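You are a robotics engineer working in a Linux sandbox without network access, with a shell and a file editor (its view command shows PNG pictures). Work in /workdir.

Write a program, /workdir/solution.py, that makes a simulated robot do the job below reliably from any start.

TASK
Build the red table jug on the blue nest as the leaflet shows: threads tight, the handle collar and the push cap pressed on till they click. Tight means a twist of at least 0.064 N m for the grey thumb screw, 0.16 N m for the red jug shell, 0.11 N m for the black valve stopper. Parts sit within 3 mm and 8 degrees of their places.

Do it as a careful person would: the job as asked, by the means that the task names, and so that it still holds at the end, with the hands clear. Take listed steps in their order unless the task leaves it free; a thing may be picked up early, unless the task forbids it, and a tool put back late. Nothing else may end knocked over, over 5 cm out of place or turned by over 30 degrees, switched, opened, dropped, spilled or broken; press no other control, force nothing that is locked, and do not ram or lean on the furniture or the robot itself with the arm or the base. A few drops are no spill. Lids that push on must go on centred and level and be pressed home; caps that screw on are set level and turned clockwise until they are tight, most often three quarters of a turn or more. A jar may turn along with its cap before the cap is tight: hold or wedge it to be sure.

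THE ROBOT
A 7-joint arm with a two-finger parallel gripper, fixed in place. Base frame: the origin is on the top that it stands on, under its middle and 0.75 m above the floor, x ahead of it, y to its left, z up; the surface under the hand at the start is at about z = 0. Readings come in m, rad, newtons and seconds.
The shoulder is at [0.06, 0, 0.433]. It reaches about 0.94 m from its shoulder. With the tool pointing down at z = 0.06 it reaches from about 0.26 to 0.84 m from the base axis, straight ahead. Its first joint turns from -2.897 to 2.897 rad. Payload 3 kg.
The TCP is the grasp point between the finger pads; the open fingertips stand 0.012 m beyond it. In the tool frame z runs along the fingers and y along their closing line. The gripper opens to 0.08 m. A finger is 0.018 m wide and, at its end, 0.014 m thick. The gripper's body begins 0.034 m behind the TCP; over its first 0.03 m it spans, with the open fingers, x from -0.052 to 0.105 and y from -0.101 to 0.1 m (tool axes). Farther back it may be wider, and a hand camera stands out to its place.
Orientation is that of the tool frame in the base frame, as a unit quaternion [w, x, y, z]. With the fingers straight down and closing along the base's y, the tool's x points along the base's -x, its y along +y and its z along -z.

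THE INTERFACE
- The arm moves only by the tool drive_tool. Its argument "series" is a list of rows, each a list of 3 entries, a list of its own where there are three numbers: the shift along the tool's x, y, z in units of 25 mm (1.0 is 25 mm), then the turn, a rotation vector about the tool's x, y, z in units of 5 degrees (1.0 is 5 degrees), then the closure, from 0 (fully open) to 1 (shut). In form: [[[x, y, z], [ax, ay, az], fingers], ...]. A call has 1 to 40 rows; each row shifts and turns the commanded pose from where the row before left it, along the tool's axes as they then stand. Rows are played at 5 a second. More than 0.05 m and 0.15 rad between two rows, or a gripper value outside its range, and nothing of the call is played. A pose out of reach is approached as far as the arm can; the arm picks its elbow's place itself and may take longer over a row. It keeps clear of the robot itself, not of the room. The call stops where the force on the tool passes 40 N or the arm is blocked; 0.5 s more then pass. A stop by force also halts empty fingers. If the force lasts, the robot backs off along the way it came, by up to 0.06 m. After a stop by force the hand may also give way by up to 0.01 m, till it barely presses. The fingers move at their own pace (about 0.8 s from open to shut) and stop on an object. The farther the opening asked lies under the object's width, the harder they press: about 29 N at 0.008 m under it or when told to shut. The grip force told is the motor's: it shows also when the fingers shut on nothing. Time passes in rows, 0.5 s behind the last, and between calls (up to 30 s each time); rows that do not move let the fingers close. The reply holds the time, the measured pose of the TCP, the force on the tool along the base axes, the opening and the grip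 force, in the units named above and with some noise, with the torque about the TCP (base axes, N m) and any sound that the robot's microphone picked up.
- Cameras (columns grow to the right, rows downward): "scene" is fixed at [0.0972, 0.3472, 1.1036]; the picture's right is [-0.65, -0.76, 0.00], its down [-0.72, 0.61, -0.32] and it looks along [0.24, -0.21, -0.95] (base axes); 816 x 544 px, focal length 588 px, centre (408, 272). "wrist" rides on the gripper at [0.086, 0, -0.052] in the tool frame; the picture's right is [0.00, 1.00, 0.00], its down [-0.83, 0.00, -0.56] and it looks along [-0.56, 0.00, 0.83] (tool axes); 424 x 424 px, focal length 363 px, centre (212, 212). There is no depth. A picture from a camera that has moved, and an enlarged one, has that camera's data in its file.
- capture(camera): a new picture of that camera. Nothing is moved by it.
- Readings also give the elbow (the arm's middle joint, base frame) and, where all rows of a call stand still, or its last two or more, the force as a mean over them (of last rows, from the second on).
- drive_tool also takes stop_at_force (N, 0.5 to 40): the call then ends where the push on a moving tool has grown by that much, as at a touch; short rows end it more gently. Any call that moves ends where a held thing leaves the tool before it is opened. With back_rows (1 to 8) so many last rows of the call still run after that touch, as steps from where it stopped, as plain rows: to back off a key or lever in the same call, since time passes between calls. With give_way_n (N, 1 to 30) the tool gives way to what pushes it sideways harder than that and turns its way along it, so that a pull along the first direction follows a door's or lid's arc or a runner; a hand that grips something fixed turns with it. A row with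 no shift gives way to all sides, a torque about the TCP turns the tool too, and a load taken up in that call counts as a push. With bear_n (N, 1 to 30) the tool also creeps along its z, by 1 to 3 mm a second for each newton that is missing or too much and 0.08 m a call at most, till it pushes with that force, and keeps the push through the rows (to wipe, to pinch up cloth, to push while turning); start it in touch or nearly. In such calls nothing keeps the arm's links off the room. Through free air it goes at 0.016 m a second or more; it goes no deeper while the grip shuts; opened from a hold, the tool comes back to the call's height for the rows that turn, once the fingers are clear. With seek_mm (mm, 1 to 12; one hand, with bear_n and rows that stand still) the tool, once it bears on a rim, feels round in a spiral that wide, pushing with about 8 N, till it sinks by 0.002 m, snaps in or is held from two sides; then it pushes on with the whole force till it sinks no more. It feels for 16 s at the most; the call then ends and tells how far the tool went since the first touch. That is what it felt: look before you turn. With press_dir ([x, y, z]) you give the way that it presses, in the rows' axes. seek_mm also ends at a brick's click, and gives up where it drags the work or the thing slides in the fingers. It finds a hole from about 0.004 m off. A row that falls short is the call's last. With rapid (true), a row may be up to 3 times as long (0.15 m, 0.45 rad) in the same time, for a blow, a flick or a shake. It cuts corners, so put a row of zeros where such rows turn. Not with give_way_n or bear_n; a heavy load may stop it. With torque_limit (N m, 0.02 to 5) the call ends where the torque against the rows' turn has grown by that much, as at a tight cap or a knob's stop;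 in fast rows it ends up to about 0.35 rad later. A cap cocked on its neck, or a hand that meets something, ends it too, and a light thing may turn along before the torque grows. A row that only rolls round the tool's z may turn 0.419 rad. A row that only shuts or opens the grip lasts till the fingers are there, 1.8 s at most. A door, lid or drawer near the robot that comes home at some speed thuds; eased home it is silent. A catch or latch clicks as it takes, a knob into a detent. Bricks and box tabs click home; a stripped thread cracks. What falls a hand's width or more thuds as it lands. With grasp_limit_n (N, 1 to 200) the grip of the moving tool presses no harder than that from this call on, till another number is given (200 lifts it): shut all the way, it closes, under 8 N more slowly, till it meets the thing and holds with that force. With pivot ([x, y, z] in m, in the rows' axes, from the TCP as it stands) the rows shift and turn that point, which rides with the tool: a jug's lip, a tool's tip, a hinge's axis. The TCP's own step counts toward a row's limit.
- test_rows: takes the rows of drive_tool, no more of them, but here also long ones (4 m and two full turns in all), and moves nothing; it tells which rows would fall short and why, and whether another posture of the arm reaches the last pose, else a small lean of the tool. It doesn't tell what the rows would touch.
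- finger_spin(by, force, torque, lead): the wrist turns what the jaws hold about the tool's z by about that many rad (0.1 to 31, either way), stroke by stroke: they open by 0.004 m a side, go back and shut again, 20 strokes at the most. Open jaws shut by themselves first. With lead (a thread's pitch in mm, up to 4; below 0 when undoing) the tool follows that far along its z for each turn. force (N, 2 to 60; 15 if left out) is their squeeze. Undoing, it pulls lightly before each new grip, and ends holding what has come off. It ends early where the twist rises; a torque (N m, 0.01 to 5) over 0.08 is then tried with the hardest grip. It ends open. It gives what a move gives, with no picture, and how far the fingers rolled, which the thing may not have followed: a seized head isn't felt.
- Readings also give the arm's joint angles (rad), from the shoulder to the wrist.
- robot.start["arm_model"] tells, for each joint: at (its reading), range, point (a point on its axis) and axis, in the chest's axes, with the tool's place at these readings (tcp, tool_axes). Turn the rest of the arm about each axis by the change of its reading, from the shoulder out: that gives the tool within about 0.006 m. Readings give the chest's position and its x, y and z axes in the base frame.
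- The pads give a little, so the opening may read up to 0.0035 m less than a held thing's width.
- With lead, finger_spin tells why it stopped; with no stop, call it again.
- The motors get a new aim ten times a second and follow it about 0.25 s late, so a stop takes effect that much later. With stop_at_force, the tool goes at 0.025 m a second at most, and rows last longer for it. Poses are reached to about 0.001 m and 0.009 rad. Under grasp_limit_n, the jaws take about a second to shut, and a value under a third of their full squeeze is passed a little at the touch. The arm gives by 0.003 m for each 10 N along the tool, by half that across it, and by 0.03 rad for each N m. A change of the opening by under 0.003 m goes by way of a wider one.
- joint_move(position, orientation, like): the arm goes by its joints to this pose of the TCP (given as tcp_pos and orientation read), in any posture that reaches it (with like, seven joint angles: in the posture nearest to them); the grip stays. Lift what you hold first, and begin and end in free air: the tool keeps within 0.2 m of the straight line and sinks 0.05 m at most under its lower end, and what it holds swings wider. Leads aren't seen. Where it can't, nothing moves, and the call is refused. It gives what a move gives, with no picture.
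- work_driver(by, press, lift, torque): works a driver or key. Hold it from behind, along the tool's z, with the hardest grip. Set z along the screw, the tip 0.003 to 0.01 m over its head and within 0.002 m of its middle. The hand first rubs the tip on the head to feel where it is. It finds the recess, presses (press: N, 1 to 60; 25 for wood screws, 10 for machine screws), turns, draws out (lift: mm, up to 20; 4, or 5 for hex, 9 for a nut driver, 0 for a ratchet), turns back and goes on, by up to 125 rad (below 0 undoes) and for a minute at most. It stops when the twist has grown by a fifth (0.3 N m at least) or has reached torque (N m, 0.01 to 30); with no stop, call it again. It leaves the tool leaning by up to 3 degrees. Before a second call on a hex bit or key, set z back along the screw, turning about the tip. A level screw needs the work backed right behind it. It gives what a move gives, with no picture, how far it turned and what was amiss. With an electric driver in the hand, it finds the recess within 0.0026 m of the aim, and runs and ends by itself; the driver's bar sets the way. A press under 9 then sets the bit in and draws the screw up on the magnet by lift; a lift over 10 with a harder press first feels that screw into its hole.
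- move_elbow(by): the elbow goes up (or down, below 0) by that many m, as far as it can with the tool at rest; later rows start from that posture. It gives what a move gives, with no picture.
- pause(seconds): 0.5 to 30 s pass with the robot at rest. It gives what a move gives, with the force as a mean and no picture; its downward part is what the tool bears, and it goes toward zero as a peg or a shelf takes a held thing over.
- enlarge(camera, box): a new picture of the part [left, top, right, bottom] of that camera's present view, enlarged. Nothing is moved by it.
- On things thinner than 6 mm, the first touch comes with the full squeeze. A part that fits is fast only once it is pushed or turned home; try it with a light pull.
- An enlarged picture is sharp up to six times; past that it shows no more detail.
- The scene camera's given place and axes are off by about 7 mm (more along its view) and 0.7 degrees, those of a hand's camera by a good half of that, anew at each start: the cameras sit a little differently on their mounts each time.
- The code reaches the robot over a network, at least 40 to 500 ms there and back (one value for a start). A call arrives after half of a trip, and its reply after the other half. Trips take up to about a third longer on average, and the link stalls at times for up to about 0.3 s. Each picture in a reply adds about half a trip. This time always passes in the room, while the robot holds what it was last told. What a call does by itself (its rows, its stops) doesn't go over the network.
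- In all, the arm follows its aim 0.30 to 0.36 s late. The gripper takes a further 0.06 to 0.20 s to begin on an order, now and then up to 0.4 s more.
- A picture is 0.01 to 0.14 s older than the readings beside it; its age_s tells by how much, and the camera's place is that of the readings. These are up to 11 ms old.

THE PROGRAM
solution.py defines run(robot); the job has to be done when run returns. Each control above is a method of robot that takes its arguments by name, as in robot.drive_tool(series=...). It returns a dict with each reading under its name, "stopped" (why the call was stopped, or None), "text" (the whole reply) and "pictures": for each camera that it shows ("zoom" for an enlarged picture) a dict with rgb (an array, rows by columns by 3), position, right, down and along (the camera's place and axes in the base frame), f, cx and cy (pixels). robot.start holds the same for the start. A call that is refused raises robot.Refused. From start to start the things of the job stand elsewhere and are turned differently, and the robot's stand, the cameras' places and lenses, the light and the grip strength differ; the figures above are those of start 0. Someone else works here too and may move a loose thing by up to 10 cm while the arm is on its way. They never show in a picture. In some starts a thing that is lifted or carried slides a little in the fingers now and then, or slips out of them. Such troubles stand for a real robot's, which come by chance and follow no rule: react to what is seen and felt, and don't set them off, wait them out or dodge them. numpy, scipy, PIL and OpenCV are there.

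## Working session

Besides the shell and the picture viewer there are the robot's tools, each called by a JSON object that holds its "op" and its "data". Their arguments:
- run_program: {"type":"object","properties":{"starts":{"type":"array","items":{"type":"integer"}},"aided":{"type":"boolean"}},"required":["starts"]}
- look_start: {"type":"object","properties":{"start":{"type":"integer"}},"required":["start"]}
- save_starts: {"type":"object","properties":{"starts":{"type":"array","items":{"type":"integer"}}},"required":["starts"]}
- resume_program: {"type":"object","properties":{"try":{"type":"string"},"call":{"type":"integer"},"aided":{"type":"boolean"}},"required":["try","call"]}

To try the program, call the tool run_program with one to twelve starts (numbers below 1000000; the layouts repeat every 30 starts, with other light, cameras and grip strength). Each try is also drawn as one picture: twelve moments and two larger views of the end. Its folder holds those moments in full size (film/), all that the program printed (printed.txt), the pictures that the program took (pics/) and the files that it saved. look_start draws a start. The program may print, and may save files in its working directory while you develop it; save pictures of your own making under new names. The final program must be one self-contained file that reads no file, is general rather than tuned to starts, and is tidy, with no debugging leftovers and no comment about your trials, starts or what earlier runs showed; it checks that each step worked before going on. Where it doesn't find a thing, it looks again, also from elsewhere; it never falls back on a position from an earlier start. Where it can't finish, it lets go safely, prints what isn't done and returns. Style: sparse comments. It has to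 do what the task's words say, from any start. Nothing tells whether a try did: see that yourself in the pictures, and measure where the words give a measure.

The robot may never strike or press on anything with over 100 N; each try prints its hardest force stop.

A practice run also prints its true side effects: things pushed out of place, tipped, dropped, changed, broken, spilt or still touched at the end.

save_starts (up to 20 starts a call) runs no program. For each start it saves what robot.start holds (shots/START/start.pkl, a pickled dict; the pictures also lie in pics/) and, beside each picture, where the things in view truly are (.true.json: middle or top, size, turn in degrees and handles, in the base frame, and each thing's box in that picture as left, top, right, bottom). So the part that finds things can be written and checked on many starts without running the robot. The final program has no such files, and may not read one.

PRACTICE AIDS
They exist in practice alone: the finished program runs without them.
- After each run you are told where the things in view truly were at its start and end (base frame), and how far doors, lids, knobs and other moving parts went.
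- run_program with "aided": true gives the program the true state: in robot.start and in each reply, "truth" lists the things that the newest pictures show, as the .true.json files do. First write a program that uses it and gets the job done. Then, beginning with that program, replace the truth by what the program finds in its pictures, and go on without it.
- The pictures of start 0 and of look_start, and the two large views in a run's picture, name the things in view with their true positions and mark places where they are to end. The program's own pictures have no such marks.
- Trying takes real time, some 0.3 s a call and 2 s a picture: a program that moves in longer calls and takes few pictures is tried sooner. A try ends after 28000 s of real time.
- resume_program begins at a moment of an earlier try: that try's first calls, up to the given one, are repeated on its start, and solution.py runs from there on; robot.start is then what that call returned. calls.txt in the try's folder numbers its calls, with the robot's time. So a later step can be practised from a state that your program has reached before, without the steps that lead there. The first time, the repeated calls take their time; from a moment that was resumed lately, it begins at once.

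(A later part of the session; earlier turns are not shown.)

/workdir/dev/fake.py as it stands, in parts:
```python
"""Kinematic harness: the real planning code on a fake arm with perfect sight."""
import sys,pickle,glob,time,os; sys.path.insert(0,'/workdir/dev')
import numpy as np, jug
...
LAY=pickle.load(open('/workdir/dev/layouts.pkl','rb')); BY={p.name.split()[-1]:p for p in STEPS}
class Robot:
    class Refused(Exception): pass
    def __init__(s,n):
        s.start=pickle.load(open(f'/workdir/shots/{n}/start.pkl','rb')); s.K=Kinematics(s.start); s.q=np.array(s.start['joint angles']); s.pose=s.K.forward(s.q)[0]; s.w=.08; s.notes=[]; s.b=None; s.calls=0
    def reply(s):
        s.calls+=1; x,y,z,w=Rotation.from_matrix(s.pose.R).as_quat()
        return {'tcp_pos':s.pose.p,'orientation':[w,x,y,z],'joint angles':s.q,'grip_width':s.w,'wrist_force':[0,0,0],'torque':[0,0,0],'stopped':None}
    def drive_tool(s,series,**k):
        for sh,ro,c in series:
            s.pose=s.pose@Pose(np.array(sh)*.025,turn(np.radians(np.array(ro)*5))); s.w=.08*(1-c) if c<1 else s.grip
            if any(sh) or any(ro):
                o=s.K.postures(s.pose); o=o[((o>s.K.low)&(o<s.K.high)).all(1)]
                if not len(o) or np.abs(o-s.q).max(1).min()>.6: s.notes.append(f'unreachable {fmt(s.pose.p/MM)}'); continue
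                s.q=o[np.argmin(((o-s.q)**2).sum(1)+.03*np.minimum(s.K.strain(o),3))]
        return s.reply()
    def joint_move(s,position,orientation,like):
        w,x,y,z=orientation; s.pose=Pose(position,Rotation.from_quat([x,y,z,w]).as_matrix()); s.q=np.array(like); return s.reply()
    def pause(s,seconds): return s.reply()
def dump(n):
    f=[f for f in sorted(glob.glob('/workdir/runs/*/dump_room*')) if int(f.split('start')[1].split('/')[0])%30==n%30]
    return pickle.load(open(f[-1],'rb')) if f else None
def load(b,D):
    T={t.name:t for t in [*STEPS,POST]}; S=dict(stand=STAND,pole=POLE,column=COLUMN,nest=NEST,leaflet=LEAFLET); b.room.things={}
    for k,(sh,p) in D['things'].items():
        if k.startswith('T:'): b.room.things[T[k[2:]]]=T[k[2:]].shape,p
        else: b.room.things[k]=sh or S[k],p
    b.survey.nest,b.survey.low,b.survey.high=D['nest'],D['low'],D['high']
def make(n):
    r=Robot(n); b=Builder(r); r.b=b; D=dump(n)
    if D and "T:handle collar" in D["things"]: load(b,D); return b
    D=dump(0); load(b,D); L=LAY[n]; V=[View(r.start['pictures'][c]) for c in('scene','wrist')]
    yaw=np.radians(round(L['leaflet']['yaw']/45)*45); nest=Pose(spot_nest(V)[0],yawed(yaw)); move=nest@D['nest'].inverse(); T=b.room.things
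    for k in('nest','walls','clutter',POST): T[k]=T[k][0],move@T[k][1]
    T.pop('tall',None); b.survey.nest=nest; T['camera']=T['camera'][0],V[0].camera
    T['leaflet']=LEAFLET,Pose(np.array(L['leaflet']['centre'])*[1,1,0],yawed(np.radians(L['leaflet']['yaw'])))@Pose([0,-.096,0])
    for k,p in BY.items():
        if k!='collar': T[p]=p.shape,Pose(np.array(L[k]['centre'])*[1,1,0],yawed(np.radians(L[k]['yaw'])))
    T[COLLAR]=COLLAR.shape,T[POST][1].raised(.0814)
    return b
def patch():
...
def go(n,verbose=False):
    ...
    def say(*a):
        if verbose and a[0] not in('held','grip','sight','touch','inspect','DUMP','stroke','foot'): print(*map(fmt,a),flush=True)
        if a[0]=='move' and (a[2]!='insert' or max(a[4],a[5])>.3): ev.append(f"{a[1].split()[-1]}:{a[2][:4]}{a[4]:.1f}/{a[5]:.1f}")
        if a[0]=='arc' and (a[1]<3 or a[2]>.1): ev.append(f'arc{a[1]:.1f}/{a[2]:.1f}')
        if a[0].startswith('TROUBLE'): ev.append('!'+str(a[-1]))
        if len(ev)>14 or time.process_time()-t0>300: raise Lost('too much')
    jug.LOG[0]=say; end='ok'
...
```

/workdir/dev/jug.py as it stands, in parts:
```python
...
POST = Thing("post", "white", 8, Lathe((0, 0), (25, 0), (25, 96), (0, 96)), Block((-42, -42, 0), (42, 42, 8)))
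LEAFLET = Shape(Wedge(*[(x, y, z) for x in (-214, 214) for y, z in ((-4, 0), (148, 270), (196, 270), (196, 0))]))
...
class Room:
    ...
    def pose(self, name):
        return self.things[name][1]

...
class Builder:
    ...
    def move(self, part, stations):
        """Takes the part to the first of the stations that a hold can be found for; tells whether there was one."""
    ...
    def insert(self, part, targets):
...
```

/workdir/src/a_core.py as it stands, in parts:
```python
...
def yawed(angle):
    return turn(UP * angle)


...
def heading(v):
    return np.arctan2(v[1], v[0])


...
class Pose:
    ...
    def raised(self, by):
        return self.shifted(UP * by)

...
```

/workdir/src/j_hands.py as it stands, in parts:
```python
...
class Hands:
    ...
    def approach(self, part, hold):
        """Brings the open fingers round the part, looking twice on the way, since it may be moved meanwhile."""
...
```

```bash
cd /workdir; cat src/k_build.py
```

```text
# ---------------------------------------------------------------- building

def nudges(step, turns=()):
    """Small steps round a place, the nearest first."""
    yield Pose()
    for ring in (1, 2):
        yield from (Pose(R=yawed(ring * angle)) for angle in turns)
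        yield from (Pose(ring * step * spoke(k * TAU / (6 * ring))) for k in np.arange(6 * ring) * 5 % (6 * ring))


def socket_heading(views, pose):
    """The foot's pose, turned so that the square over its socket lies on the edges seen."""
    body, square = (Shape(solid) for solid in FOOT.shape.solids)

    def support(place):
        traces = [Trace(view, square, place, MM, screens=[(body, place)]) for view in views]
        return sum(trace.support(np.zeros(len(trace.points)), 0.4 * MM) for trace in traces) / max(sum(len(t.points) for t in traces), 1)

    finds = [Find(support(place), place) for place in turned(pose, 240)[:60]]
    log('socket', np.degrees(heading(best(finds).pose.R[:, 0])) % 90, best(finds).score, np.median([f.score for f in finds]))  #D
    return best(finds).pose


class Builder:
    def __init__(self, robot):
        self.arm, self.room = Arm(robot), Room()
        self.mover = Mover(self.arm, self.room)
        self.eyes = Eyes(self.mover)
        self.survey, self.hands = Survey(self.eyes), Hands(self.eyes)
        self.planner = self.hands.planner
        self.built, self.last_seen, self.shifted = [], {}, set()
        self.moving = None

    def build(self):
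        self.survey.look_round()
        log('DUMP', 'room')  #D
        for part in STEPS:
            log('=====', part.name)  #D
            self.install(part)
            self.built.append(part)
        self.mover.rise(0.36)

    def install(self, part):
        self.planner.shunned.clear()
        self.arm.sounds.clear()
        self.shifted.clear()
        for _ in range(14):
            try:
                if self.advance(part):
                    return
            except Lost:
                raise
            except (Trouble, self.arm.robot.Refused) as trouble:
                log('TROUBLE', type(trouble).__name__, trouble)  #D
                self.recover(trouble)
        raise Trouble(f"the {part.name} couldn't be fitted")

    def advance(self, part):
        """Takes the next step toward having the part in the jug; tells whether it is in."""
        room = self.room
        for other in self.loose():
            if other not in room.things and (other in self.last_seen or other is COLLAR or other is part):
                self.moving = None
                self.survey.relocate(other, self.last_seen.pop(other, None))
        if self.placed(part) or (part in CLICKS and self.arm.latched):
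            return self.fasten(part)
        blocker = self.obstructing(part) or (self.hemmed_in() if part is LINER else None)
        if blocker is not None:
            self.shifted.add(blocker)
            self.move(blocker, self.parkings(blocker))
        elif not self.move(part, self.stations(part)):
            self.make_room(part)
        return False

    def recover(self, trouble):
        hands, part = self.hands, self.moving
        self.planner.shunned.append(self.arm.pose.R)
        self.arm.rest()
        if hands.holding:
            try:
                return self.put_aside()
            except Trouble as again:
                log('TROUBLE again', again)  #D
                self.arm.rest()
        if hands.holding:
            hands.lower(0.0, 3 * MM)
        if hands.part is not None:
            self.last_seen[part] = hands.carried.p
        elif isinstance(trouble, Gone) and part in self.room.things:
            self.last_seen[part] = self.room.things.pop(part)[1] @ part.shape.core
        hands.let_go()
        self.arm.rest(1.5)

    # -- where parts belong

    def loose(self):
        return [part for part in STEPS if part not in self.built]

    def top(self, part):
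        return self.room.pose(part) @ (UP * part.top)

    def seat(self, part):
        nest = self.survey.nest
        centre = nest.p if STEPS[part] is None else self.top(STEPS[part])
        # Tightening the stopper takes up the foot's play and turns the collar clockwise by about this much.
        return Pose([*centre[:2], part.seat], nest.R @ yawed(0.02 * (part is COLLAR)))

    def errors(self, part):
        """How far the part lies beside its seat, above it, and askew."""
        pose, seat = self.room.pose(part), self.seat(part)
        middle = UP * min(part.top, 0.05)
        return (np.linalg.norm((pose @ middle - seat @ middle)[:2]), (pose @ middle - seat @ middle)[2],
                pose.gap(seat)[1] if part is COLLAR else pose.tilt)

    def placed(self, part):
        beside, above, askew = self.errors(part)
        return beside < 3 * MM and -5 * MM < above < PROUD.get(part, 0) + 2.2 * MM and askew < 0.09

    def inspect(self, part):
        """Measures a part on the jug from two sides."""
        pose, side = self.room.pose(part), heading(-self.arm.pose.R[:, 0]) - heading(self.survey.nest.p)
        top, side = pose @ (UP * part.top), np.clip(wrap(side - 0.8) + 0.8, -1.6, 3.2)
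        size, views = 0.2 if part is COLLAR else max(0.08, 3 * part.width / 2, 0.12 * (part is FOOT)), []
        for yaw in heading(top) + np.array([side, side + (1.8 if side < 0.8 else -1.8)]):
            if self.eyes.aim(top, 0.19 if part is COLLAR else 0.15, yaw, 0.1, skip=[part for part in STEPS if self.room.in_jug(part)]):
                views.append(self.eyes.shoot(top, size))
        screens, finds, guesses = self.room.near(top, part), [], [pose]
        if part is COLLAR and views:
            search = Search(views, part, pose @ part.shape.core, 0.03)
            guesses.append(best(search.match(guess, 0, np.arange(8) * 2 * MM) for guess in turned(self.seat(part), 90)).pose)
        for guess, (shift, tilt, cost) in itertools.product(guesses, ((3 * MM, 0.04, 0), (7 * MM, 0.3, 0.06))):
            play = [shift, shift, shift, tilt, tilt, 0.08 * (part in (FOOT, COLLAR))]
            found, score = refit(views, part.shape, guess, play, Pose(guess @ (UP * part.top)), screens) if views else (pose, 0.0)
            finds.append(Find(score - cost, found))
        self.room.put(part, best(finds).pose)
        log('inspect', part.name, best(finds).pose.p / MM, 'top', best(finds).pose @ (UP * part.top) / MM, np.array(self.errors(part)) * [1000, 1000, 57.3], [f.score for f in finds])  #D
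        if best(finds).score < 0.33:
            raise Gone(f"the {part.name} isn't on the jug")

    # -- moving parts

    def move(self, part, stations):
        """Takes the part to the first of the stations that a hold can be found for; tells whether there was one."""
        self.moving = part
        if part is FOOT and self.room.pose(part).tilt < 0.2:
            self.square_foot()
        for put, targets, steepest in stations:
            hold = self.planner.plan(part, self.room.pose(part), targets, steepest) if targets else None
            if hold is not None:
                log('move', part.name, put.__name__, 'slant', slant_of(self.room.pose(part).R @ hold.tool.R), slant_of(targets[0].R @ hold.tool.R), 'spot', hold.spot / MM, hold.gap)  #D
                self.hands.pick(part, hold)
                put(part, targets)
                return True
        return False

    def square_foot(self):
        pose = self.room.pose(FOOT)
        views = self.eyes.orbit(pose.p + 0.01 * UP, 0.21, (-0.8, 0.7, 2.2), 0.12, (FOOT, "clutter"))
        pose, score = refit(views, Shape(FOOT.shape.solids[0]), pose, self.survey.STANDING, screens=self.room.near(pose.p, FOOT)) if views else (pose, 0)
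        log('foot', pose.p / MM, score)  #D
        if score < 0.3:
            raise Gone("the foot has moved")
        self.room.put(FOOT, socket_heading(views, pose))

    def stations(self, part):
        """Where to take the part next: the way to set it down, the poses that will do, and the hand's greatest slant there."""
        seat, tilt = self.seat(part), self.room.pose(part).tilt
        if part is COLLAR:
            yield self.insert, [seat], 0.5
            yield from self.parkings(part)
        elif tilt < 0.5:
            yield self.insert, turned(seat, 4 if part is FOOT else 12), 0.95
        else:
            yield from self.parkings(part)

    def parkings(self, part):
        """Stations on the free mat: upright if the part can stand, else on its side. The collar can hang on the jug."""
        if part is COLLAR and STRAINER in self.built:
            yield self.rest_on_neck, turned(self.seat(part).raised(PROUD[part]), 24), 1.75
        spots, shape = self.free_spots(part), part.shape
        rests = [axes for axes in shape.rests if abs(axes[2, 2]) < 0.5]
        if shape.round:
            rests = [np.eye(3)] + [axes @ yawed(roll) for axes in rests or [turn([0, np.pi / 2, 0])] for roll in np.arange(6) * TAU / 6]
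        else:
            rests.sort(key=lambda axes: -axes[2] @ self.room.pose(part).R[2] if part in self.room.things else 0)
        for axes in rests:
            yield self.park, [shape.resting(pose.R @ axes, spot) for spot in spots for pose in turned(Pose(), 8)], 1.15

    def free_spots(self, part):
        survey, span = self.survey, part.shape.span
        here = (self.room.pose(part) if part in self.room.things else self.hands.carried).p
        spots = survey.places()[30:-30:6, 30:-30:6].reshape(-1, 3)
        room = self.room.distance(spots + 0.01 * UP, (part,), 0.2) - span
        costs = (np.linalg.norm(spots - here, axis=1) + 3 * np.abs(np.linalg.norm(spots, axis=1) - 0.52)
                 + 12 * np.maximum(0.07 - room, 0) + 8 * np.maximum(0.2 + span - np.linalg.norm(spots - survey.nest.p, axis=1), 0))
        chosen = []
        for i in np.argsort(costs):
            if room[i] > 0.015 and len(chosen) < 3 and all(np.linalg.norm(spots[i] - other) > 0.08 for other in chosen):
                chosen.append(spots[i])
        return chosen

    def obstructing(self, part):
        """A loose part that lies over this one, or where it is to go."""
        places = [self.seat(part).raised(height) for height in (0, 0.01, 0.02, 0.04)]
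        if part is not COLLAR:
            places += [self.room.pose(part).raised(height) for height in (0.006, 0.012, 0.024, 0.04)]
        points = spread(places, part.shape.skin)
        for other in self.loose():
            if other is not part and other in self.room.things and other not in self.shifted:
                if other.shape.distance(self.room.pose(other).inverse() @ points).min() < (6 if other is COLLAR else 0.5) * MM:
                    return other
        return None

    def hemmed_in(self):
        """A part that the hand will hardly get at, once the jug has grown beside it."""
        room, present = self.room, self.room.things
        room.things = dict(present)
        try:
            for part in self.loose():
                if part in present and part not in self.shifted and np.linalg.norm(room.pose(part).p - self.survey.nest.p) < 0.3:
                    picks = self.planner.picks(part, room.pose(part), room.pose(part), 1.15, lambda hold: True)
                    if next(picks, [np.inf])[0] > (2.6 if part is COLLAR else 1.9):
                        return part
                room.things[part] = part.shape, self.seat(part)
            return None
        finally:
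            room.things = present

    def make_room(self, part, possible=None):
        """Moves aside whatever keeps the hand from the part or from the jug."""
        things = self.room.things
        ends = (self.room.pose(part).p, self.survey.nest.p)
        gaps = {other: min(np.linalg.norm((things[other][1] @ other.shape.middle - end)[:2]) for end in ends) - other.shape.span
                for other in self.loose() if other is not part and other in things}
        near = sorted((other for other in gaps if gaps[other] < 0.13), key=gaps.get)
        if possible is None:
            def possible():
                return any(self.planner.plan(part, self.room.pose(part), targets, steepest) for _, targets, steepest in self.stations(part))
        for other in [*near, "tall", "clutter"]:
            if other in things:
                entry = things.pop(other)
                helps = possible()
                log('make room', getattr(other, 'name', other), helps)  #D
                if helps and other not in gaps:
                    return
                things[other] = entry
                if helps and self.move(other, self.parkings(other)):
                    return
        for other in [part] * (not self.room.in_jug(part)) + near:
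            if other not in self.shifted:
                self.shifted.add(other)
                if self.move(other, self.parkings(other)):
                    return
        if self.room.in_jug(part) or "doubted" in self.shifted:
            raise Lost(f"the {part.name} can't be got at")
        self.shifted.add("doubted")
        self.moving = part
        raise Gone(f"the {part.name} may lie otherwise")

    def put_aside(self):
        hands, part = self.hands, self.hands.part
        if self.room.distance(hands.carried @ part.shape.skin).min() < 10 * MM:
            self.mover.slide(self.arm.pose.raised(min(part.entry, 0.03)), 0.012)
        for put, targets, _ in self.parkings(part):
            if targets and slant_of(targets[0].R @ hands.hold.tool.R) < 1.75 and self.planner.landing(part, hands.hold, targets, 26 * MM)[1]:
                return put(part, targets)
        raise NoWay(f"no room to set the {part.name} down")

    def park(self, part, targets):
        hands = self.hands
        target = hands.bring(targets, 10 * MM)
        hands.lower(target.p[2] - 6 * MM, force=3)
        hands.release()
        pose = self.room.pose(part)
        if pose.tilt > 0.2:
            self.arm.rest(1.5)
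            views = self.survey.close_views(part, pose)
            search = Search(views, part, pose @ part.shape.core, 0.015)
            find = confirm(views, part, search.climb(search.match(pose, 0.012), 0.1), self.survey.ASKEW, self.room)
            if not self.survey.accept(part, find):
                raise Gone(f"the {part.name} has rolled away")

    def rest_on_neck(self, part, targets):
        """Leaves the collar loose on the jug's neck, from where it can be taken from above."""
        hands = self.hands
        target, height = hands.bring(targets, part.entry + 4 * MM), part.entry + 4 * MM
        for nudge in nudges(1.2 * MM):
            hands.hover(target @ nudge, height)
            hands.lower(part.seat + 4 * MM, 0.8 * MM, 2.5)
            height = hands.carried.p[2] - part.seat + 2 * MM
            log('neck', nudge.p / MM, (hands.carried.p - target.p) / MM, self.arm.force)  #D
            if height < 14.3 * MM:
                break
        hands.release()
        self.inspect(part)

    def insert(self, part, targets):
        hands = self.hands
        target = hands.bring(targets, part.entry + 4 * MM)
        if part is SHELL:
            # Its neck has to pass the gasket before its rim meets the foot.
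            self.grope(part, Pose([*self.top(GASKET)[:2], part.seat + 13 * MM], target.R), 11 * MM, 1.5 * MM)
        self.grope(part, target, min(part.entry + 4 * MM, 40 * MM), PROUD.get(part, 0) * (part not in CLICKS) + 2.5 * MM)
        hands.release()
        self.inspect(part)

    def grope(self, part, target, start, slack):
        """Lowers the part to within the slack of the target, feeling round for the way in where it lands too high."""
        hands, touches = self.hands, []
        if hands.carried.p[2] > target.p[2] + start + 2 * MM:
            hands.lower(target.p[2] + start, 4 * MM)
        height = hands.carried.p[2] - target.p[2]
        for nudge in [*nudges(0.9 * MM, (0.07, -0.07) * (part is FOOT)), None]:
            if height < slack or (part in CLICKS and self.arm.latched):
                return
            if self.arm.force[2] > 1.5 or touches:
                height += 3 * MM
                self.mover.slide(self.arm.pose.raised(3 * MM), 0.004)
            if len(touches) % 3 == 1:
                hands.review()
            if nudge is None:
                nudge, height = min(touches, key=lambda touch: touch[0])[1], max(touch[0] for touch in touches) + 2 * MM
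            hands.hover(target @ nudge, height)
            height = self.sink(part, target.p[2], slack)
            touches.append((height, nudge))
            log('touch', nudge.p / MM, height / MM, hands.carried.p / MM, self.arm.force)  #D
        if height > slack + 4.5 * MM:
            raise Trouble(f"the {part.name} doesn't go in")

    def sink(self, part, level, slack):
        """One try at lowering the part; returns how far above the level it stays."""
        hands = self.hands
        for _ in range(3):
            hands.lower(level - 3 * MM)
            hands.bear(6 if part in CLICKS else 4)
            if hands.carried.p[2] < level + slack or self.arm.force[2] > 2.5:
                break
        for force in (10, 16):
            if part in CLICKS and not self.arm.latched and hands.carried.p[2] < level + 0.55 * part.entry:
                hands.bear(force)
        hands.feel()
        return hands.carried.p[2] - level

    def fasten(self, part):
        """Screws a placed part down or presses it home, and tells whether it then sits on its seat."""
        self.moving = part
        if part in THREADS:
            stroke = self.planner.stroke(part)
            if stroke is None:
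                self.make_room(part, lambda: self.planner.stroke(part))
                return False
            log('arc', stroke.angle, np.pi - stroke.tool.tilt)  #D
            self.hands.screw(part, stroke)
            self.room.put(part, self.room.pose(part).raised(part.seat - self.room.pose(part).p[2]))
            self.inspect(part)
            if "pop" in self.arm.sounds and not self.arm.latched:
                self.hands.press(part)
        elif part in CLICKS and not self.arm.latched:
            self.hands.press(part)
            self.inspect(part)
            if not self.arm.latched:
                raise Trouble(f"the {part.name} doesn't click")
        beside, above, askew = self.errors(part)
        return part in CLICKS or (beside < 3 * MM and above < 2.2 * MM and askew < 0.1)


def run(robot):
    builder = Builder(robot)
    try:
        builder.build()
        print("The jug is built.")
    except (Trouble, robot.Refused) as trouble:
        print(f"Stopped, as {trouble}. Not fitted: {', '.join(part.name for part in builder.loose())}.")
        with contextlib.suppress(Trouble, robot.Refused):
            builder.hands.let_go()
            builder.mover.rise(0.3)
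```

```bash
cd /workdir; cat src/j_hands.py; python3 -c "
import pickle,numpy as np
L=pickle.load(open('dev/layouts.pkl','rb'))
for n in range(30): print(n,[k for k in ['leaflet','foot','screw','cushion','liner','gasket','shell','ring','strainer','collar','stopper','pin','cap'] if k not in L[n]], [k for k in L[n] if k not in ['leaflet','foot','screw','cushion','liner','gasket','shell','ring','strainer','collar','stopper','pin','cap']])
print(L[2]['collar'])
"
```

```text
# ---------------------------------------------------------------- picking, placing, turning

class Hands:
    def __init__(self, eyes):
        self.eyes, self.mover, self.arm, self.room = eyes, eyes.mover, eyes.arm, eyes.mover.room
        self.planner = Planner(self.mover)
        self.part = self.hold = self.edges = None
        self.screwed = 0.0

    def pick(self, part, hold):
        arm = self.arm
        pose = self.approach(part, hold)
        arm.grip()
        tool = pose.inverse() @ arm.pose
        tool.p += tool.R[:, 1] * (tool.R[:, 1] @ (hold.spot - tool.p))
        self.part, self.hold, self.screwed = part, replace(hold, tool=tool), 0.0
        del self.room.things[part]
        self.feel()
        view = self.eyes.shoot()
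        self.refit_hold(view, part.shape, 0.0)
        self.edges = as_seen(view, part.shape, self.carried) or part.shape
        self.mover.slide(arm.pose.raised(22 * MM), 0.012)
        self.review()

    def approach(self, part, hold):
        """Brings the open fingers round the part, looking twice on the way, since it may be moved meanwhile."""
        arm, views = self.arm, []
        pose = first = self.room.pose(part)
        arm.open_to(hold.opening)
        self.mover.travel((pose @ hold.tool).backed(Planner.BACK), self.planner.reach(pose @ hold.tool))
        rise, loose = (0, 0) if first.p[2] == 0 else (0.7 * MM, 0.02)
        spin = 0.02 if part in (FOOT, COLLAR) or first.tilt > 0.1 else 0
        for play, back in ((4 * MM, 22 * MM), (1.5 * MM, 3 * MM)):
            views.append(self.eyes.shoot(pose @ part.shape.middle, max(3 * part.shape.span, 0.08)))
            pose, score = refit(views, part.shape, pose, [play, play, rise, loose, loose, spin], screens=self.room.near(pose.p, part))
            log('sight', part.name, (pose.p - first.p) / MM, pose.p / MM, score, 0.0)  #D
            if score < 0.34 or np.linalg.norm(pose.p - first.p) > 6 * MM:
                raise Gone(f"the {part.name} has moved")
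            if arm.glide((pose @ hold.tool).backed(back), stop_at_force=7)["stopped"]:
                raise Gone(f"the hand met something at the {part.name}")
        arm.settle(pose @ hold.tool)
        if arm.pose.gap(pose @ hold.tool)[0] > 2.5 * MM:
            raise NoWay(f"the hand can't get to the {part.name}")
        return pose

    @property
    def holding(self):
        return self.part is not None and -5 * MM < self.arm.width - self.hold.width < 2.5 * MM

    @property
    def carried(self):
        return self.arm.pose @ self.hold.tool.inverse()

    def feel(self):
        if not self.holding:
            raise Gone(f"the {self.part.name} isn't in the fingers")

    def refit_hold(self, view, shape, sag):
        """Takes note of where the part sits between the fingers, given how far it may have sunk; returns how well it is seen."""
        pose, down = self.carried, np.abs(self.arm.pose.R[2])
        frame = Pose(pose @ self.hold.spot, self.arm.pose.R)
        x, _, z = sag * down + 2 * MM * (1 - down)
        _, unmoved = refit([view], shape, pose, [0.4 * MM, 0.4 * MM, 0.4 * MM, 0.002, 0.005, 0.002], frame)
        found, score = refit([view], shape, pose, [x, 0.4 * MM, z, 0.002, 25 * sag, 0.002], frame)
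        change = frame.inverse() @ found @ pose.inverse() @ frame
        moved = score > unmoved + 0.1 and np.linalg.norm(change.p) + 0.03 * abs(turn_of(change.R)[1]) > 1.2 * MM
        log('held' if sag else 'grip', self.part.name, change.p / MM, np.degrees(turn_of(change.R))[1], score, unmoved, self.arm.width / MM, 'at', pose.p / MM)  #D
        if score > 0.4 and (moved or not sag):
            if sag: log('SLID', self.part.name, change.p / MM, np.degrees(turn_of(change.R))[1])  #D
            self.hold.tool = found.shifted(-frame.R[:, 1] * change.p[1]).inverse() @ self.arm.pose
        self.mover.load = self.hold.tool.inverse() @ self.part.shape.skin
        return max(score, unmoved)

    def review(self):
        """Compares how the part sits between the fingers with how it sat when it was gripped."""
        self.feel()
        view = self.eyes.shoot()
        if self.refit_hold(view, self.edges, 8 * MM) < 0.4:
            self.refit_hold(view, self.part.shape, 12 * MM)

    def bring(self, targets, height):
        """Carries the part to this height over the best of the targets, and returns that one."""
        _, target, joints = self.planner.landing(self.part, self.hold, targets, height)
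        if target is None:
            raise NoWay(f"no room to set the {self.part.name} down")
        self.mover.travel((target @ self.hold.tool).raised(height + 12 * MM), joints)
        self.review()
        self.hover(target, height)
        return target

    def hover(self, target, height):
        self.arm.settle((target @ self.hold.tool).raised(height))
        self.feel()

    def lower(self, height, step=1.2 * MM, force=4):
        """Goes down till the part is at this height or touches something; tells whether it touched."""
        stopped = self.arm.glide(self.arm.pose.raised(height - self.carried.p[2]), step=step, stop_at_force=force)["stopped"]
        self.feel()
        return bool(stopped)

    def bear(self, force, rows=None, **options):
        """Pushes down, during the rows or else for a moment."""
        reply = self.arm.drive(rows or [self.arm.row()] * 6, bear_n=force, press_dir=(-self.arm.pose.R[2]).tolist(), **options)
        if not rows: log('bear', force, self.arm.pose.p / MM, self.arm.force)  #D
        return reply

    def release(self):
        arm, part = self.arm, self.part
        self.room.put(part, self.carried)
        arm.open_to(self.hold.width + 7 * MM)
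        self.part, self.mover.load = None, np.zeros((0, 3))
        self.mover.slide(arm.pose.backed(35 * MM), 0.015)

    def let_go(self):
        """Opens the fingers and draws back, whatever state they are in."""
        arm = self.arm
        if arm.closure == 1:
            arm.open_to(min(arm.width + 10 * MM, 0.08))
        self.part, self.mover.load = None, np.zeros((0, 3))
        back = arm.pose.backed(40 * MM)
        if self.room.clearance(back @ hand(arm.width)) >= min(self.room.clearance(arm.pose @ hand(arm.width)), 5 * MM):
            arm.glide(back, step=0.015)

    def press(self, part):
        """Presses on the part's top with the fingertips till it clicks."""
        arm, tool = self.arm, self.planner.poke(part)
        arm.open_to(max(part.width - 25 * MM, 0))
        self.mover.travel(tool.raised(25 * MM))
        arm.settle(tool.raised(6 * MM))
        arm.glide(tool.raised(-6 * MM), step=1.2 * MM, stop_at_force=4)
        for force in (10, 18, 28):
            if not arm.latched:
                self.bear(force)
        self.mover.slide(arm.pose.raised(30 * MM))

    def twist(self, axis, readings):
        """The mean torque about the upright through a point."""
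        arm = self.arm
        return np.mean([arm.rest()["torque"][2] + np.cross(arm.pose.p - axis, arm.force)[2] for _ in range(readings)])

    def screw(self, part, stroke):
        """Turns the part clockwise, stroke by stroke, till it is tight."""
        arm, (_, aim, pitch, length) = self.arm, THREADS[part]
        opening = part.width + 9 * MM
        arm.open_to(opening)
        self.mover.travel(stroke.tool.raised(35 * MM))
        zero, snug, limit = self.twist(stroke.axis, 5), False, max(self.screwed, length) + 1.2 * TAU
        while self.screwed < limit:
            grip = stroke.tool.raised(max(length - self.screwed, 0) * pitch / TAU + MM)
            if arm.glide(grip, stop_at_force=7)["stopped"]:
                raise Trouble(f"the fingers met something at the {part.name}")
            arm.settle(grip)
            arm.grip()
            if abs(arm.width - part.width) > 4 * MM:
                raise Gone(f"the {part.name} isn't in the fingers")
            if not snug:
                rows, angle = [arm.row()] * 2, 0.0
                while angle < stroke.angle:
                    step = np.interp(self.screwed + angle - length, (-1.2, -0.8, 0.9, 1.5), (0.14, 0.035, 0.035, 0.07))
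                    rows.append(arm.row(*stroke.step(step)))
                    angle += step
                snug = bool(self.bear(4, rows, torque_limit=max(0.55 * aim, 0.09))["stopped"])
                log('stroke', self.screwed, stroke.done(arm.pose), stroke.angle, arm.pose.p / MM, arm.force, arm.reply['torque'], snug)  #D
            tight, snug = self.tighten(part, stroke, zero) if snug else (False, False)
            angle = stroke.done(arm.pose)
            self.screwed += angle
            arm.open_to(opening)
            if tight:
                return self.mover.slide(arm.pose.raised(35 * MM), 0.015)
            self.mover.slide(arm.pose.raised(grip.p[2] + 2 * MM - arm.pose.p[2]))
            count = int(np.ceil(abs(angle) / (0.35 if stroke.tool.tilt > 3.1 else 0.14))) or 1
            arm.drive([arm.row(*stroke.step(-angle / count))] * count)
            self.mover.check()
        raise Trouble(f"the {part.name} doesn't get tight")

    def tighten(self, part, stroke, zero):
        """Goes on in small steps, measuring the twist; tells whether the part is tight, and whether it is still snug."""
        arm, (asked, aim, _, _), twists = self.arm, THREADS[part], [0.0]
        while stroke.done(arm.pose) < stroke.angle + 0.12:
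            arm.drive([arm.row(*stroke.step(0.012 if twists[-1] > 0.04 else 0.02))])
            twists.append(self.twist(stroke.axis, 2) - zero)
            if twists[-1] > aim:
                twists[-1] = 0.4 * twists[-1] + 0.6 * (self.twist(stroke.axis, 3) - zero)
            tight = twists[-1] > aim or (len(twists) > 12 and min(twists[-12:]) > 1.2 * asked) or "pop" in arm.sounds
            if tight or (len(twists) > 12 and max(twists[-6:]) < 0.05):
                log('tight' if tight else 'slack', self.screwed + stroke.done(arm.pose), np.array(twists), zero)  #D
                return tight, False
        log('steps', np.array(twists))  #D
        return False, True
0 [] []
1 [] ['plate', 'buffer']
2 ['leaflet'] []
3 [] ['plate', 'buffer']
4 [] []
5 [] ['buffer', 'plate']
6 [] ['plate', 'buffer']
7 [] ['buffer', 'plate']
8 [] ['buffer', 'plate']
9 [] ['buffer', 'plate']
10 ['leaflet'] []
11 [] ['plate', 'buffer']
12 [] []
13 ['leaflet'] []
14 [] []
15 [] []
16 ['leaflet'] []
17 [] ['buffer', 'plate']
18 ['leaflet'] []
19 [] ['buffer']
20 [] ['buffer', 'plate']
21 [] []
22 [] []
23 [] ['plate', 'buffer']
24 [] ['buffer', 'plate']
25 [] ['buffer']
26 [] ['plate', 'buffer']
27 ['leaflet'] []
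28 [] ['plate', 'buffer']
29 ['leaflet'] []
{'name': 'black handle collar', 'centre': [0.362, -0.176, 0.063], 'size': [0.132, 0.059, 0.112], 'yaw': 45.0, 'tilt': 0, 'foot_top_z': [0.007, 0.119]}
```

```bash
cd /workdir; python3 - <<'P'
import re
s=open('dev/fake.py').read()
s=s.replace("yaw=np.radians(round(L['leaflet']['yaw']/45)*45); nest","yaw=np.radians(round(L['leaflet']['yaw']/45)*45) if 'leaflet' in L else np.radians(BENCH.get(n,45)); nest")
s=s.replace("    T['leaflet']=LEAFLET,Pose(np","    T['leaflet']=(LEAFLET,move@T['leaflet'][1]) if 'leaflet' not in L else (LEAFLET,Pose(np").replace("@Pose([0,-.096,0])\n","@Pose([0,-.096,0]))\n")
s=s.replace("len(ev)>14","len(ev)>20").replace("class Robot:","BENCH={}\nclass Robot:")
open('dev/fake.py','w').write(s)
import pickle,numpy as np
L=pickle.load(open('dev/layouts.pkl','rb'))
for n in range(30): print(n,L[n].get('leaflet',{}).get('yaw'),L[n]['collar']['yaw'],L[n]['collar']['tilt'],L[n]['collar']['centre'],np.hypot(*L[n]['collar']['centre'][:2]).round(2))
P
python3 dev/fake.py 17 2>&1 | tail -30 | cut -c1-200
```

```text
0 -135.0 45.0 0 [0.362, -0.246, 0.063] 0.44
1 -180.0 161.0 91 [0.039, -0.428, 0.025] 0.43
2 None 45.0 0 [0.362, -0.176, 0.063] 0.4
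3 -135.0 -157.0 96 [0.302, -0.034, 0.031] 0.3
4 -137.0 79.0 91 [0.331, -0.297, 0.025] 0.44
5 -135.0 -171.0 86 [0.311, -0.348, 0.028] 0.47
6 -88.0 -123.0 90 [0.359, -0.041, 0.025] 0.36
7 -90.0 22.0 108 [0.32, 0.261, 0.037] 0.41
8 -89.0 -41.0 99 [0.392, -0.005, 0.03] 0.39
9 -134.0 -115.0 180 [0.353, 0.181, 0.054] 0.4
10 None -69.0 90 [0.349, -0.37, 0.026] 0.51
11 -179.0 0.0 0 [0.082, -0.33, 0.063] 0.34
12 -135.0 45.0 0 [0.256, -0.14, 0.063] 0.29
13 None 104.0 91 [0.381, 0.107, 0.024] 0.4
14 -134.0 45.0 0 [0.362, -0.176, 0.063] 0.4
15 -134.0 72.0 91 [0.404, -0.259, 0.025] 0.48
16 None -99.0 91 [0.441, -0.295, 0.025] 0.53
17 -137.0 45.0 0 [0.397, -0.14, 0.063] 0.42
18 None 72.0 91 [0.389, -0.202, 0.025] 0.44
19 -177.0 -90.0 90 [0.087, -0.52, 0.026] 0.53
20 -135.0 23.0 91 [0.432, -0.285, 0.025] 0.52
21 -135.0 42.0 91 [0.554, 0.041, 0.025] 0.56
22 -137.0 -120.0 37 [0.53, -0.075, 0.013] 0.54
23 -136.0 -157.0 97 [0.332, 0.192, 0.032] 0.38
24 -135.0 -125.0 91 [0.437, -0.218, 0.025] 0.49
25 -133.0 -94.0 91 [0.347, -0.257, 0.025] 0.43
26 -177.0 72.0 170 [0.345, -0.37, 0.058] 0.51
27 None 23.0 91 [0.479, -0.038, 0.025] 0.48
28 -135.0 9.0 43 [0.301, -0.145, 0.015] 0.33
29 None 45.0 0 [0.362, -0.105, 0.063] 0.38
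make room handle collar True
move handle collar park slant 1.18 0.44 spot [0. 0. 5.] 0.01
TROUBLE NoWay no free way
make room handle collar True
move handle collar park slant 1.18 0.44 spot [0. 0. 5.] 0.01
TROUBLE NoWay no free way
make room handle collar True
move handle collar park slant 1.18 0.44 spot [0. 0. 5.] 0.01
TROUBLE NoWay no free way
make room handle collar True
move handle collar park slant 1.18 0.44 spot [0. 0. 5.] 0.01
TROUBLE NoWay no free way
make room handle collar True
move handle collar park slant 1.18 0.44 spot [0. 0. 5.] 0.01
TROUBLE NoWay no free way
make room handle collar True
move handle collar park slant 1.18 0.44 spot [0. 0. 5.] 0.01
TROUBLE NoWay no free way
make room handle collar True
move handle collar park slant 1.18 0.44 spot [0. 0. 5.] 0.01
TROUBLE NoWay no free way
make room handle collar True
move handle collar park slant 1.18 0.44 spot [0. 0. 5.] 0.01
TROUBLE NoWay no free way
make room handle collar True
move handle collar park slant 1.18 0.44 spot [0. 0. 5.] 0.01
TROUBLE NoWay no free way
make room handle collar True
move handle collar park slant 1.18 0.44 spot [0. 0. 5.] 0.01
17  r0.52 233s FAIL trim ring: too much arc1.3/0.0 liner:inse0.4/0.4 collar:park1.2/0.4 !no free way collar:park1.2/0.4 !no free way collar:park1.2/0.4 !no free way collar:park1.2/0.4 !no free way col
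```

```bash
cd /workdir; cat > /tmp/t17.py <<'P'
import sys; sys.path.insert(0,'/workdir/dev')
import fake; from fake import *
patch()
b=make(17)
for k,(sh,p) in b.room.things.items(): print(getattr(k,'name',k),p.p*1000,np.degrees(heading(p.R[:,0])).round(),np.degrees(p.tilt).round())
D=dump(0)
print({k:(v[1].p*1000,np.degrees(heading(v[1].R[:,0])).round()) for k,v in D['things'].items() if 'collar' in k or 'post' in k or k=='nest'})
P
python3 /tmp/t17.py
```

```text
stand [0. 0. 0.] 0.0 0.0
pole [0. 0. 0.] 0.0 0.0
column [0. 0. 0.] 0.0 0.0
camera [ 310.9  405.8 1144.9] -140.0 169.0
nest [485. 190.   0.] -135.0 0.0
walls [485. 190.   0.] -135.0 0.0
leaflet [658.53  49.21   0.  ] -137.0 0.0
cushion [589. 423.   0.] -40.0 0.0
valve pin [ 544. -202.    0.] -6.0 0.0
thumb screw [719. 327.   0.] -28.0 0.0
jug shell [578. 129.   0.] 76.0 0.0
push cap [335. 174.   0.] -113.0 0.0
valve stopper [302.  64.   0.] 166.0 0.0
neck gasket [372. 399.   0.] -90.0 0.0
jug foot [644. 258.   0.] 132.0 0.0
glass liner [852. 348.   0.] -78.0 0.0
trim ring [ 491. -163.    0.] -34.0 0.0
tea strainer [449.  79.   0.] -161.0 0.0
post [ 416.38 -128.46    0.  ] -135.0 0.0
handle collar [ 416.38 -128.46   81.4 ] -135.0 0.0
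clutter [485. 190.   0.] -135.0 0.0
{'nest': (array([442.38,  81.3 ,   0.  ]), np.float64(-135.0)), 'T:post': (array([ 373.41, -237.08,    0.  ]), np.float64(-135.0)), 'T:handle collar': (array([ 375.13, -233.25,   80.95]), np.float64(45.0))}
```

View /workdir/shots/17/pics/000_scene.png

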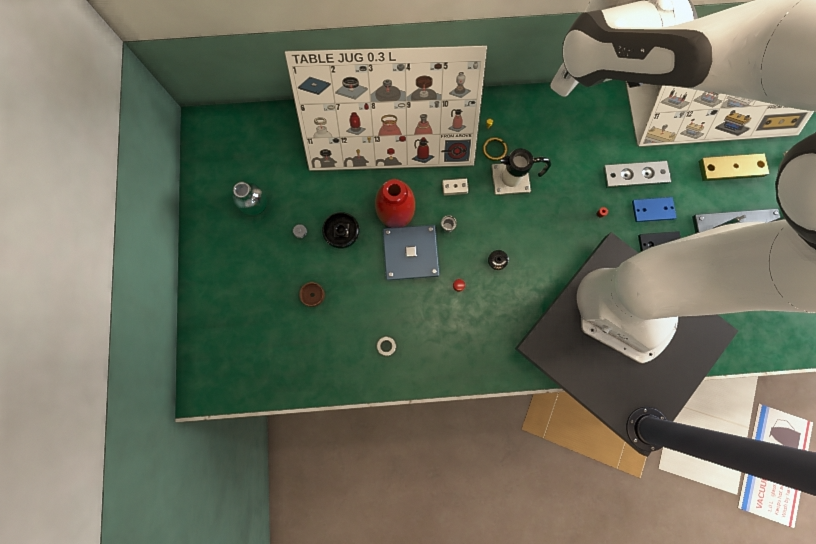

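```bash
cd /workdir; cat dev/ed.py; python3 - <<'P'
import sys; sys.path.insert(0,'dev')
from ed import *
s=open('dev/fake.py').read()
s=s.replace("T[POST][1].raised(.0814)","T[POST][1]@Pose([-.004,-.0015,.0814],yawed(np.pi))").replace("BENCH={}","BENCH={}").replace("BENCH.get(n,45)","BENCH.get(n,-135)")
open('dev/fake.py','w').write(s)
s=open('src/k_build.py').read()
s=s.replace("        self.planner.shunned.append(self.arm.pose.R)\n","        self.planner.shunned.append(hands.last_try)\n")
open('src/k_build.py','w').write(s)
s=open('src/j_hands.py').read()
s=s.replace("        self.screwed = 0.0\n\n    def pick","        self.screwed, self.last_try = 0.0, self.arm.pose.R\n\n    def pick")
s=s.replace("        arm = self.arm\n        pose = self.approach(part, hold)","        arm, self.last_try = self.arm, self.room.pose(part).R @ hold.tool.R\n        pose = self.approach(part, hold)")
open('src/j_hands.py','w').write(s)
P
bash dev/build.sh; python3 -c "import solution"
(python3 dev/fake.py 17 2 4 7 8 10 12 13 14 15 16 > /tmp/f1.txt 2>&1 &) ; (python3 dev/fake.py 18 19 20 21 23 24 25 26 27 28 29 > /tmp/f2.txt 2>&1 &); sleep 5; cat src/f_eyes.py src/g_find.py
```

```text
import sys
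def sub(f,a,b,n=1):
    p='/workdir/src/'+f+'.py'; s=open(p).read()
    assert s.count(a)>=1,(f,a[:70]); assert n!=1 or s.count(a)==1,(f,'multi',a[:70])
    open(p,'w').write(s.replace(a,b))
def func(f,start,end,new):
    """replace from the line starting with `start` up to (not including) the line starting with `end` (or EOF)"""
    p='/workdir/src/'+f+'.py'; s=open(p).read(); i=s.index(start); j=len(s) if end is None else s.index(end,i+1)
    open(p,'w').write(s[:i]+new+s[j:])
# ---------------------------------------------------------------- looking

def grid(centre, half, cell, height):
    steps = np.arange(-round(half / cell), round(half / cell) + 1) * cell
    x, y = np.meshgrid(centre[0] + steps, centre[1] + steps, indexing="ij")
    return np.stack([x, y, np.full_like(x, height)], -1)


def disc(outer, cell, inner=-1.0):
    radii = np.linalg.norm(grid((0, 0), outer, cell, 0), axis=-1)
    kernel = ((radii <= outer) & (radii > inner)).astype(np.float32)
    return kernel / kernel.sum()


def smeared(image, kernel):
    return cv2.filter2D(image.astype(np.float32), -1, kernel, borderType=cv2.BORDER_CONSTANT)


def peak(scores):
    return np.unravel_index(np.argmax(scores), scores.shape)


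class Eyes:
    def __init__(self, mover):
        self.mover, self.arm, self.robot = mover, mover.arm, mover.arm.robot
        self.lens = View(self.robot.start["pictures"]["wrist"])
        self.correction, self.tint = Pose(), None

    def scene(self):
        return View(self.robot.capture(camera="scene")["pictures"]["scene"])

    def shoot(self, point=None, size=None):
        """A picture from the hand, enlarged to a field of this size round the point."""
        camera, limit = self.arm.pose @ MOUNT @ self.correction, self.lens.size.min()
        half = np.inf if size is None else self.lens.focal * size / 2 / np.linalg.norm(point - camera.p)
        if half < 0.45 * limit:
            middle = np.clip(self.lens.project(point, camera), half, limit - half)
            picture = self.robot.enlarge(camera="wrist", box=np.r_[middle - half, middle + half].tolist())["pictures"]["zoom"]
        else:
            picture = self.robot.capture(camera="wrist")["pictures"]["wrist"]
        view = View(picture, self.correction, self.arm.width)
        view.hand = self.arm.pose.shifted(self.arm.bias)
        if self.tint is not None:
            view.balance[:2] = self.tint
        return view

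    def orbit(self, point, distance, sides, size=None, skip=()):
        """Pictures of the point from these sides, counted from the way that the arm reaches out."""
        views = []
        for i, side in enumerate(sides[::1 if self.arm.joints[6] > -0.8 else -1]):
            if self.aim(point, distance, heading(point) + side, 0.35 * (i % 2), 0.8, skip):
                views.append(self.shoot(point, size))
        return views

    def aim(self, point, distance, yaw=None, lean=0.0, stray=np.pi, skip=()):
        """Moves the camera to see the point, from as near the given side and slant as is free."""
        mover, present = self.mover, heading(-self.arm.pose.R[:, 0])
        wishes = [(abs(swing) * (0.3 if yaw is None else 1) + 2 * abs(slant - lean) + 5 * extra, swing, slant, extra)
                  for swing in np.arange(-7, 9) * TAU / 16 if abs(swing) <= stray
                  for slant in lean + np.array([0, -0.2, 0.2, -0.4, 0.4, -0.6]) if -0.45 < slant < 0.65
                  for extra in (0, 0.06, 0.14)]
        outline, tries = mover.outline(), 0
        for _, swing, slant, extra in sorted(wishes):
            axes = pointing((present if yaw is None else yaw) + swing, slant)
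            pose = Pose(point - axes @ (MOUNT @ [0, 0, distance + extra]), axes)
            sight = np.linspace(pose @ MOUNT.p, point + 0.03 * unit(pose @ MOUNT.p - point), 40)
            free = mover.room.clearance(pose @ outline) > 20 * MM and mover.room.distance(sight, skip).min() > 0
            joints = mover.posture(pose) if free and tries < 8 else None
            if joints is not None:
                tries += 1
                with contextlib.suppress(NoWay):
                    mover.travel(pose, joints)
                    return True
        return False


# ---------------------------------------------------------------- the nest and the camera's mount

def spot_nest(views):
    """The likeliest place of the nest, and how much of it looks blue."""
    cell = 5 * MM
    points = grid((0.3, 0), 0.7, cell, 12 * MM)
    points[np.linalg.norm(points, axis=-1) > 0.8] = 0
    blue = np.max([view.plan("blue", points)[0] for view in views], 0)
    scores = smeared(blue, disc(0.065, cell)) - smeared(blue, disc(0.14, cell, 0.1))
    return points[peak(scores)] * [1, 1, 0], scores.max()


def match_nest(views, near):
    """The nest's pose in each view, at the heading that suits them all, and how well it matches."""
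    points, field = grid(near, 0.135, 1.5 * MM, 14 * MM), grid((0, 0), 0.09, 1.5 * MM, 16.3 * MM)
    plans = [view.plan("blue", points)[0].astype(np.float32) for view in views]
    found = []
    for yaw in np.radians(np.arange(0, 90, 2)):
        local = field @ yawed(yaw)
        square = np.abs(local[..., :2]).max(-1)
        others = (np.linalg.norm(local[..., None, :] - BOLTS, axis=-1).min(-1) < 4.5 * MM, square < 10 * MM,
                  np.abs(square - 0.074) < 7 * MM)
        plate = (square < 63 * MM) & ~others[0] & ~others[1]
        pattern = plate / plate.sum() - sum(weight * area / area.sum() for weight, area in zip((0.25, 0.25, 0.5), others))
        tables = [cv2.matchTemplate(plan, pattern.astype(np.float32), cv2.TM_CCORR) for plan in plans]
        found.append([(Pose(points[60:, 60:][peak(table)] * [1, 1, 0], yawed(yaw)), table.max()) for table in tables])
    return max(found, key=lambda matches: sum(score for _, score in matches))


def calibrate(views, nest, correction, matches=()):
    """Finds the nest's pose and the camera's true seat on the hand together."""
    def place(values, view):
        return (Pose(nest.p + values[:3], nest.R @ yawed(values[3])),
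                view.given @ correction @ Pose(values[4:7], turn(values[7:])))

    def misses(values):
        rows = [values / prior]
        for view, match in matches:
            pose, camera = place(values, view)
            match = match @ Pose(R=yawed(np.pi / 2 * np.round(heading(match.R.T @ nest.R[:, 0]) / (np.pi / 2))))
            rows.append((view.project(pose @ BOLTS, camera) - view.project(match @ BOLTS)).ravel())
        return np.concatenate(rows)

    prior = np.array([0.01, 0.01, 0.1 * MM, 0.03] + [0.005] * 3 + [0.01] * 3)
    rough = optimize.least_squares(misses, np.zeros(10), loss="soft_l1", x_scale=prior).x
    values, score = fit(views, NEST, lambda v, view: place(rough + v, view), prior, 3 * MM, rounds=3)
    pose, camera = place(rough + values, views[0])
    return Pose(pose.p * [1, 1, 0], pose.R), views[0].given.inverse() @ camera, score


def reading_bias(views):
    """How far the arm's readings lie beside the places that its camera is told."""
    gaps = np.concatenate([view.hand.p - view.given @ MOUNT.inverse().p for view in views])
    terms = np.vstack([np.c_[np.eye(3)[:, :2], view.hand.R] for view in views])
    return np.r_[optimize.least_squares(lambda x: (terms @ x - gaps / MM), np.zeros(5), loss="soft_l1", f_scale=0.2).x[:2] * MM, 0]
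# ---------------------------------------------------------------- finding things

class Patch:
    """One colour's fit round a point of a view, scaled to cells of a given size."""

    def __init__(self, view, thing, point, half, cell):
        self.view, self.shape, self.glossy = view, thing.shape, thing.colour == "steel"
        self.origin, self.scale, self.count = view.project(point), view.grain(point) / cell, int(half / cell)
        pixels = self.origin + grid((0, 0), self.count, 1, 0)[..., 1::-1] / self.scale
        self.fit = view.colour(thing.colour, pixels).astype(np.float32)
        self.clear = cv2.blur(view.shows(pixels).astype(np.float32), (int(1.3 * self.shape.span / cell),) * 2)

    def cells(self, points):
        return (self.view.project(points) - self.origin) * self.scale + self.count

    def stamp(self, pose):
        """Weights that are positive on the shape's picture and negative round it."""
        points, normals = self.shape.surface
        cells = self.cells(pose @ points) - self.cells(pose @ self.shape.core)
        half = int(np.abs(cells).max()) + 6
        columns, rows = np.rint(cells + half).astype(int).T
        whole, body = np.zeros((2, 2 * half + 1, 2 * half + 1), np.uint8)
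        whole[rows, columns] = 1
        shown = slice(None)
        if self.glossy:
            sight, normals = unit(self.view.camera.p - pose.p), normals @ pose.R.T
            shown = (normals @ sight > 0) & (2 * (normals @ sight) * normals[:, 2] > sight[2])
        body[rows[shown], columns[shown]] = 1
        whole, body = (cv2.morphologyEx(mask, cv2.MORPH_CLOSE, np.ones((3, 3))) for mask in (whole, body))
        halo = cv2.dilate(whole, np.ones((9, 9))) - cv2.dilate(whole, np.ones((2, 2)))
        return (body / max(body.sum(), 1) - halo / halo.sum()).astype(np.float32)

    def likeness(self, pose, shifts):
        """How well the shape matches at each shift from the pose; NaN where it is out of view."""
        cells = self.cells(pose @ self.shape.core + shifts)[None]
        scores = cv2.filter2D(self.fit, -1, self.stamp(pose), borderType=cv2.BORDER_CONSTANT)
        return np.where(sample(self.clear, cells)[0] > 0.85, sample(scores, cells)[0], np.nan)


def consensus(scores):
    """The mean over the views that see a place, without the worst of them, which may be blocked."""
    ranked, count = -np.sort(-scores, 0), np.isfinite(scores).sum(0)
    used = np.minimum(count, np.maximum(np.ceil(0.7 * count), 2))
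    taken = np.arange(len(scores)).reshape(-1, *[1] * count.ndim) < used
    return np.where(taken, ranked, 0).sum(0) / (used + 0.4)


def showing(views, point, most=7):
    """The views that show the point best."""
    views = [view for view in views if view.shows(view.project(point))]
    return sorted(views, key=lambda view: view.grain(point) * (1 + np.abs(view.project(point) / view.size - 0.5).max()))[:most]


def blobs(views, thing, places, upright):
    """The places of a grid that show most of the thing's colour, the best first."""
    cell, points = np.linalg.norm(places[1, 0] - places[0, 0]), thing.shape.surface[0]
    if upright:
        height, radii = thing.mark, np.linalg.norm(points[np.abs(points[:, 2] - thing.mark) < 3 * MM, :2], axis=1)
        inner, outer = radii.min() * (thing in (RING, GASKET)) - cell / 2, radii.max()
    else:
        inner, outer = -1, thing.shape.high[1]
        height = min(outer, thing.shape.high[2] / 2 + 0.01)
    plans = [view.plan(thing.colour, places + UP * height) for view in views]
    plan = consensus(np.array([np.where(seen, fit, np.nan) for fit, seen in plans], np.float32))
    scores = smeared(plan, disc(outer, cell, inner)) - 0.7 * smeared(plan, disc(outer + 0.016, cell, outer + 0.005))
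    tops = (scores == ndimage.maximum_filter(scores, int(2 * min(outer, 0.03) / cell) + 3)) & (scores > 0.04)
    return places[tops][np.argsort(-scores[tops])]


@dataclass
class Find:
    score: float
    pose: Pose


def best(finds):
    return max(finds, key=lambda find: find.score, default=Find(0.0, None))


def leading(finds, count, apart=0.0):
    """The best finds, each turned against those before it by at least an angle."""
    kept = []
    for find in sorted(finds, key=lambda find: -find.score):
        if len(kept) < count and all(find.pose.gap(other.pose)[1] >= apart for other in kept):
            kept.append(find)
    return kept


class Search:
    """Matches a thing's outline to the views round a point."""

    def __init__(self, views, thing, point, half):
        self.shape, self.point, self.half = thing.shape, point, half
        self.cell = max(self.shape.span / 26, 1.4 * MM)
        reach = np.linalg.norm(self.shape.skin - self.shape.core, axis=1).max()
        self.patches = [Patch(view, thing, point, 1.2 * (half + reach) + 0.015, self.cell) for view in showing(views, point)]

    def match(self, pose, half, lifts=(0,)):
        if not self.patches:
            return Find(0.0, pose)
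        shifts = np.vstack([grid((0, 0), half, self.cell, lift).reshape(-1, 3) for lift in lifts])
        scores = consensus(np.array([patch.likeness(pose, shifts) for patch in self.patches]))
        return Find(scores.max(), pose.shifted(shifts[scores.argmax()]))

    def lying(self, axes, lifts=(0,)):
        return self.match(self.shape.resting(axes, self.point), self.half, lifts)

    def climb(self, find, *steps):
        """Turns and shifts the match as long as that betters it."""
        for step in steps:
            for _ in range(5):
                core = find.pose @ self.shape.core
                poses = [Pose(core, turn(step * axis) @ find.pose.R) @ Pose(-self.shape.core) for axis in np.r_[np.eye(3), -np.eye(3)]]
                poses = [pose.raised(max(-(pose @ self.shape.skin)[:, 2].min(), 0)) for pose in poses]
                found = best(self.match(pose, 3 * self.cell, np.arange(-1, 3) * self.cell) for pose in poses)
                if found.score <= find.score:
                    break
                find = found
        return find

    def any_way(self, rests):
        """The best matches for lying in one of these ways at any heading, also on top of something."""
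        finds = [self.lying(yawed(yaw) @ axes, (0, 0.006, 0.012, 0.02)) for axes in rests
                 for yaw in ([0] if self.shape.round and abs(axes[2, 2]) > 0.99 else np.arange(20) * TAU / 20)]
        finds = leading(finds, 4, 0.6)
        return finds if self.shape.round else leading([self.climb(find, 0.2, 0.1) for find in finds], 2, 0.3)


def confirm(views, thing, find, play, room):
    """Fits a find's edges, and adds the share of them that is seen to its score."""
    views, pose = showing(views, find.pose @ thing.shape.core, 5), find.pose
    if not views:
        return Find(0.0, pose)
    for _ in range(1 + (play[3] > 0)):
        pose, score = refit(views, thing.shape, pose, play, screens=room.near(pose.p, thing))
    return Find(find.score + score, pose)
```

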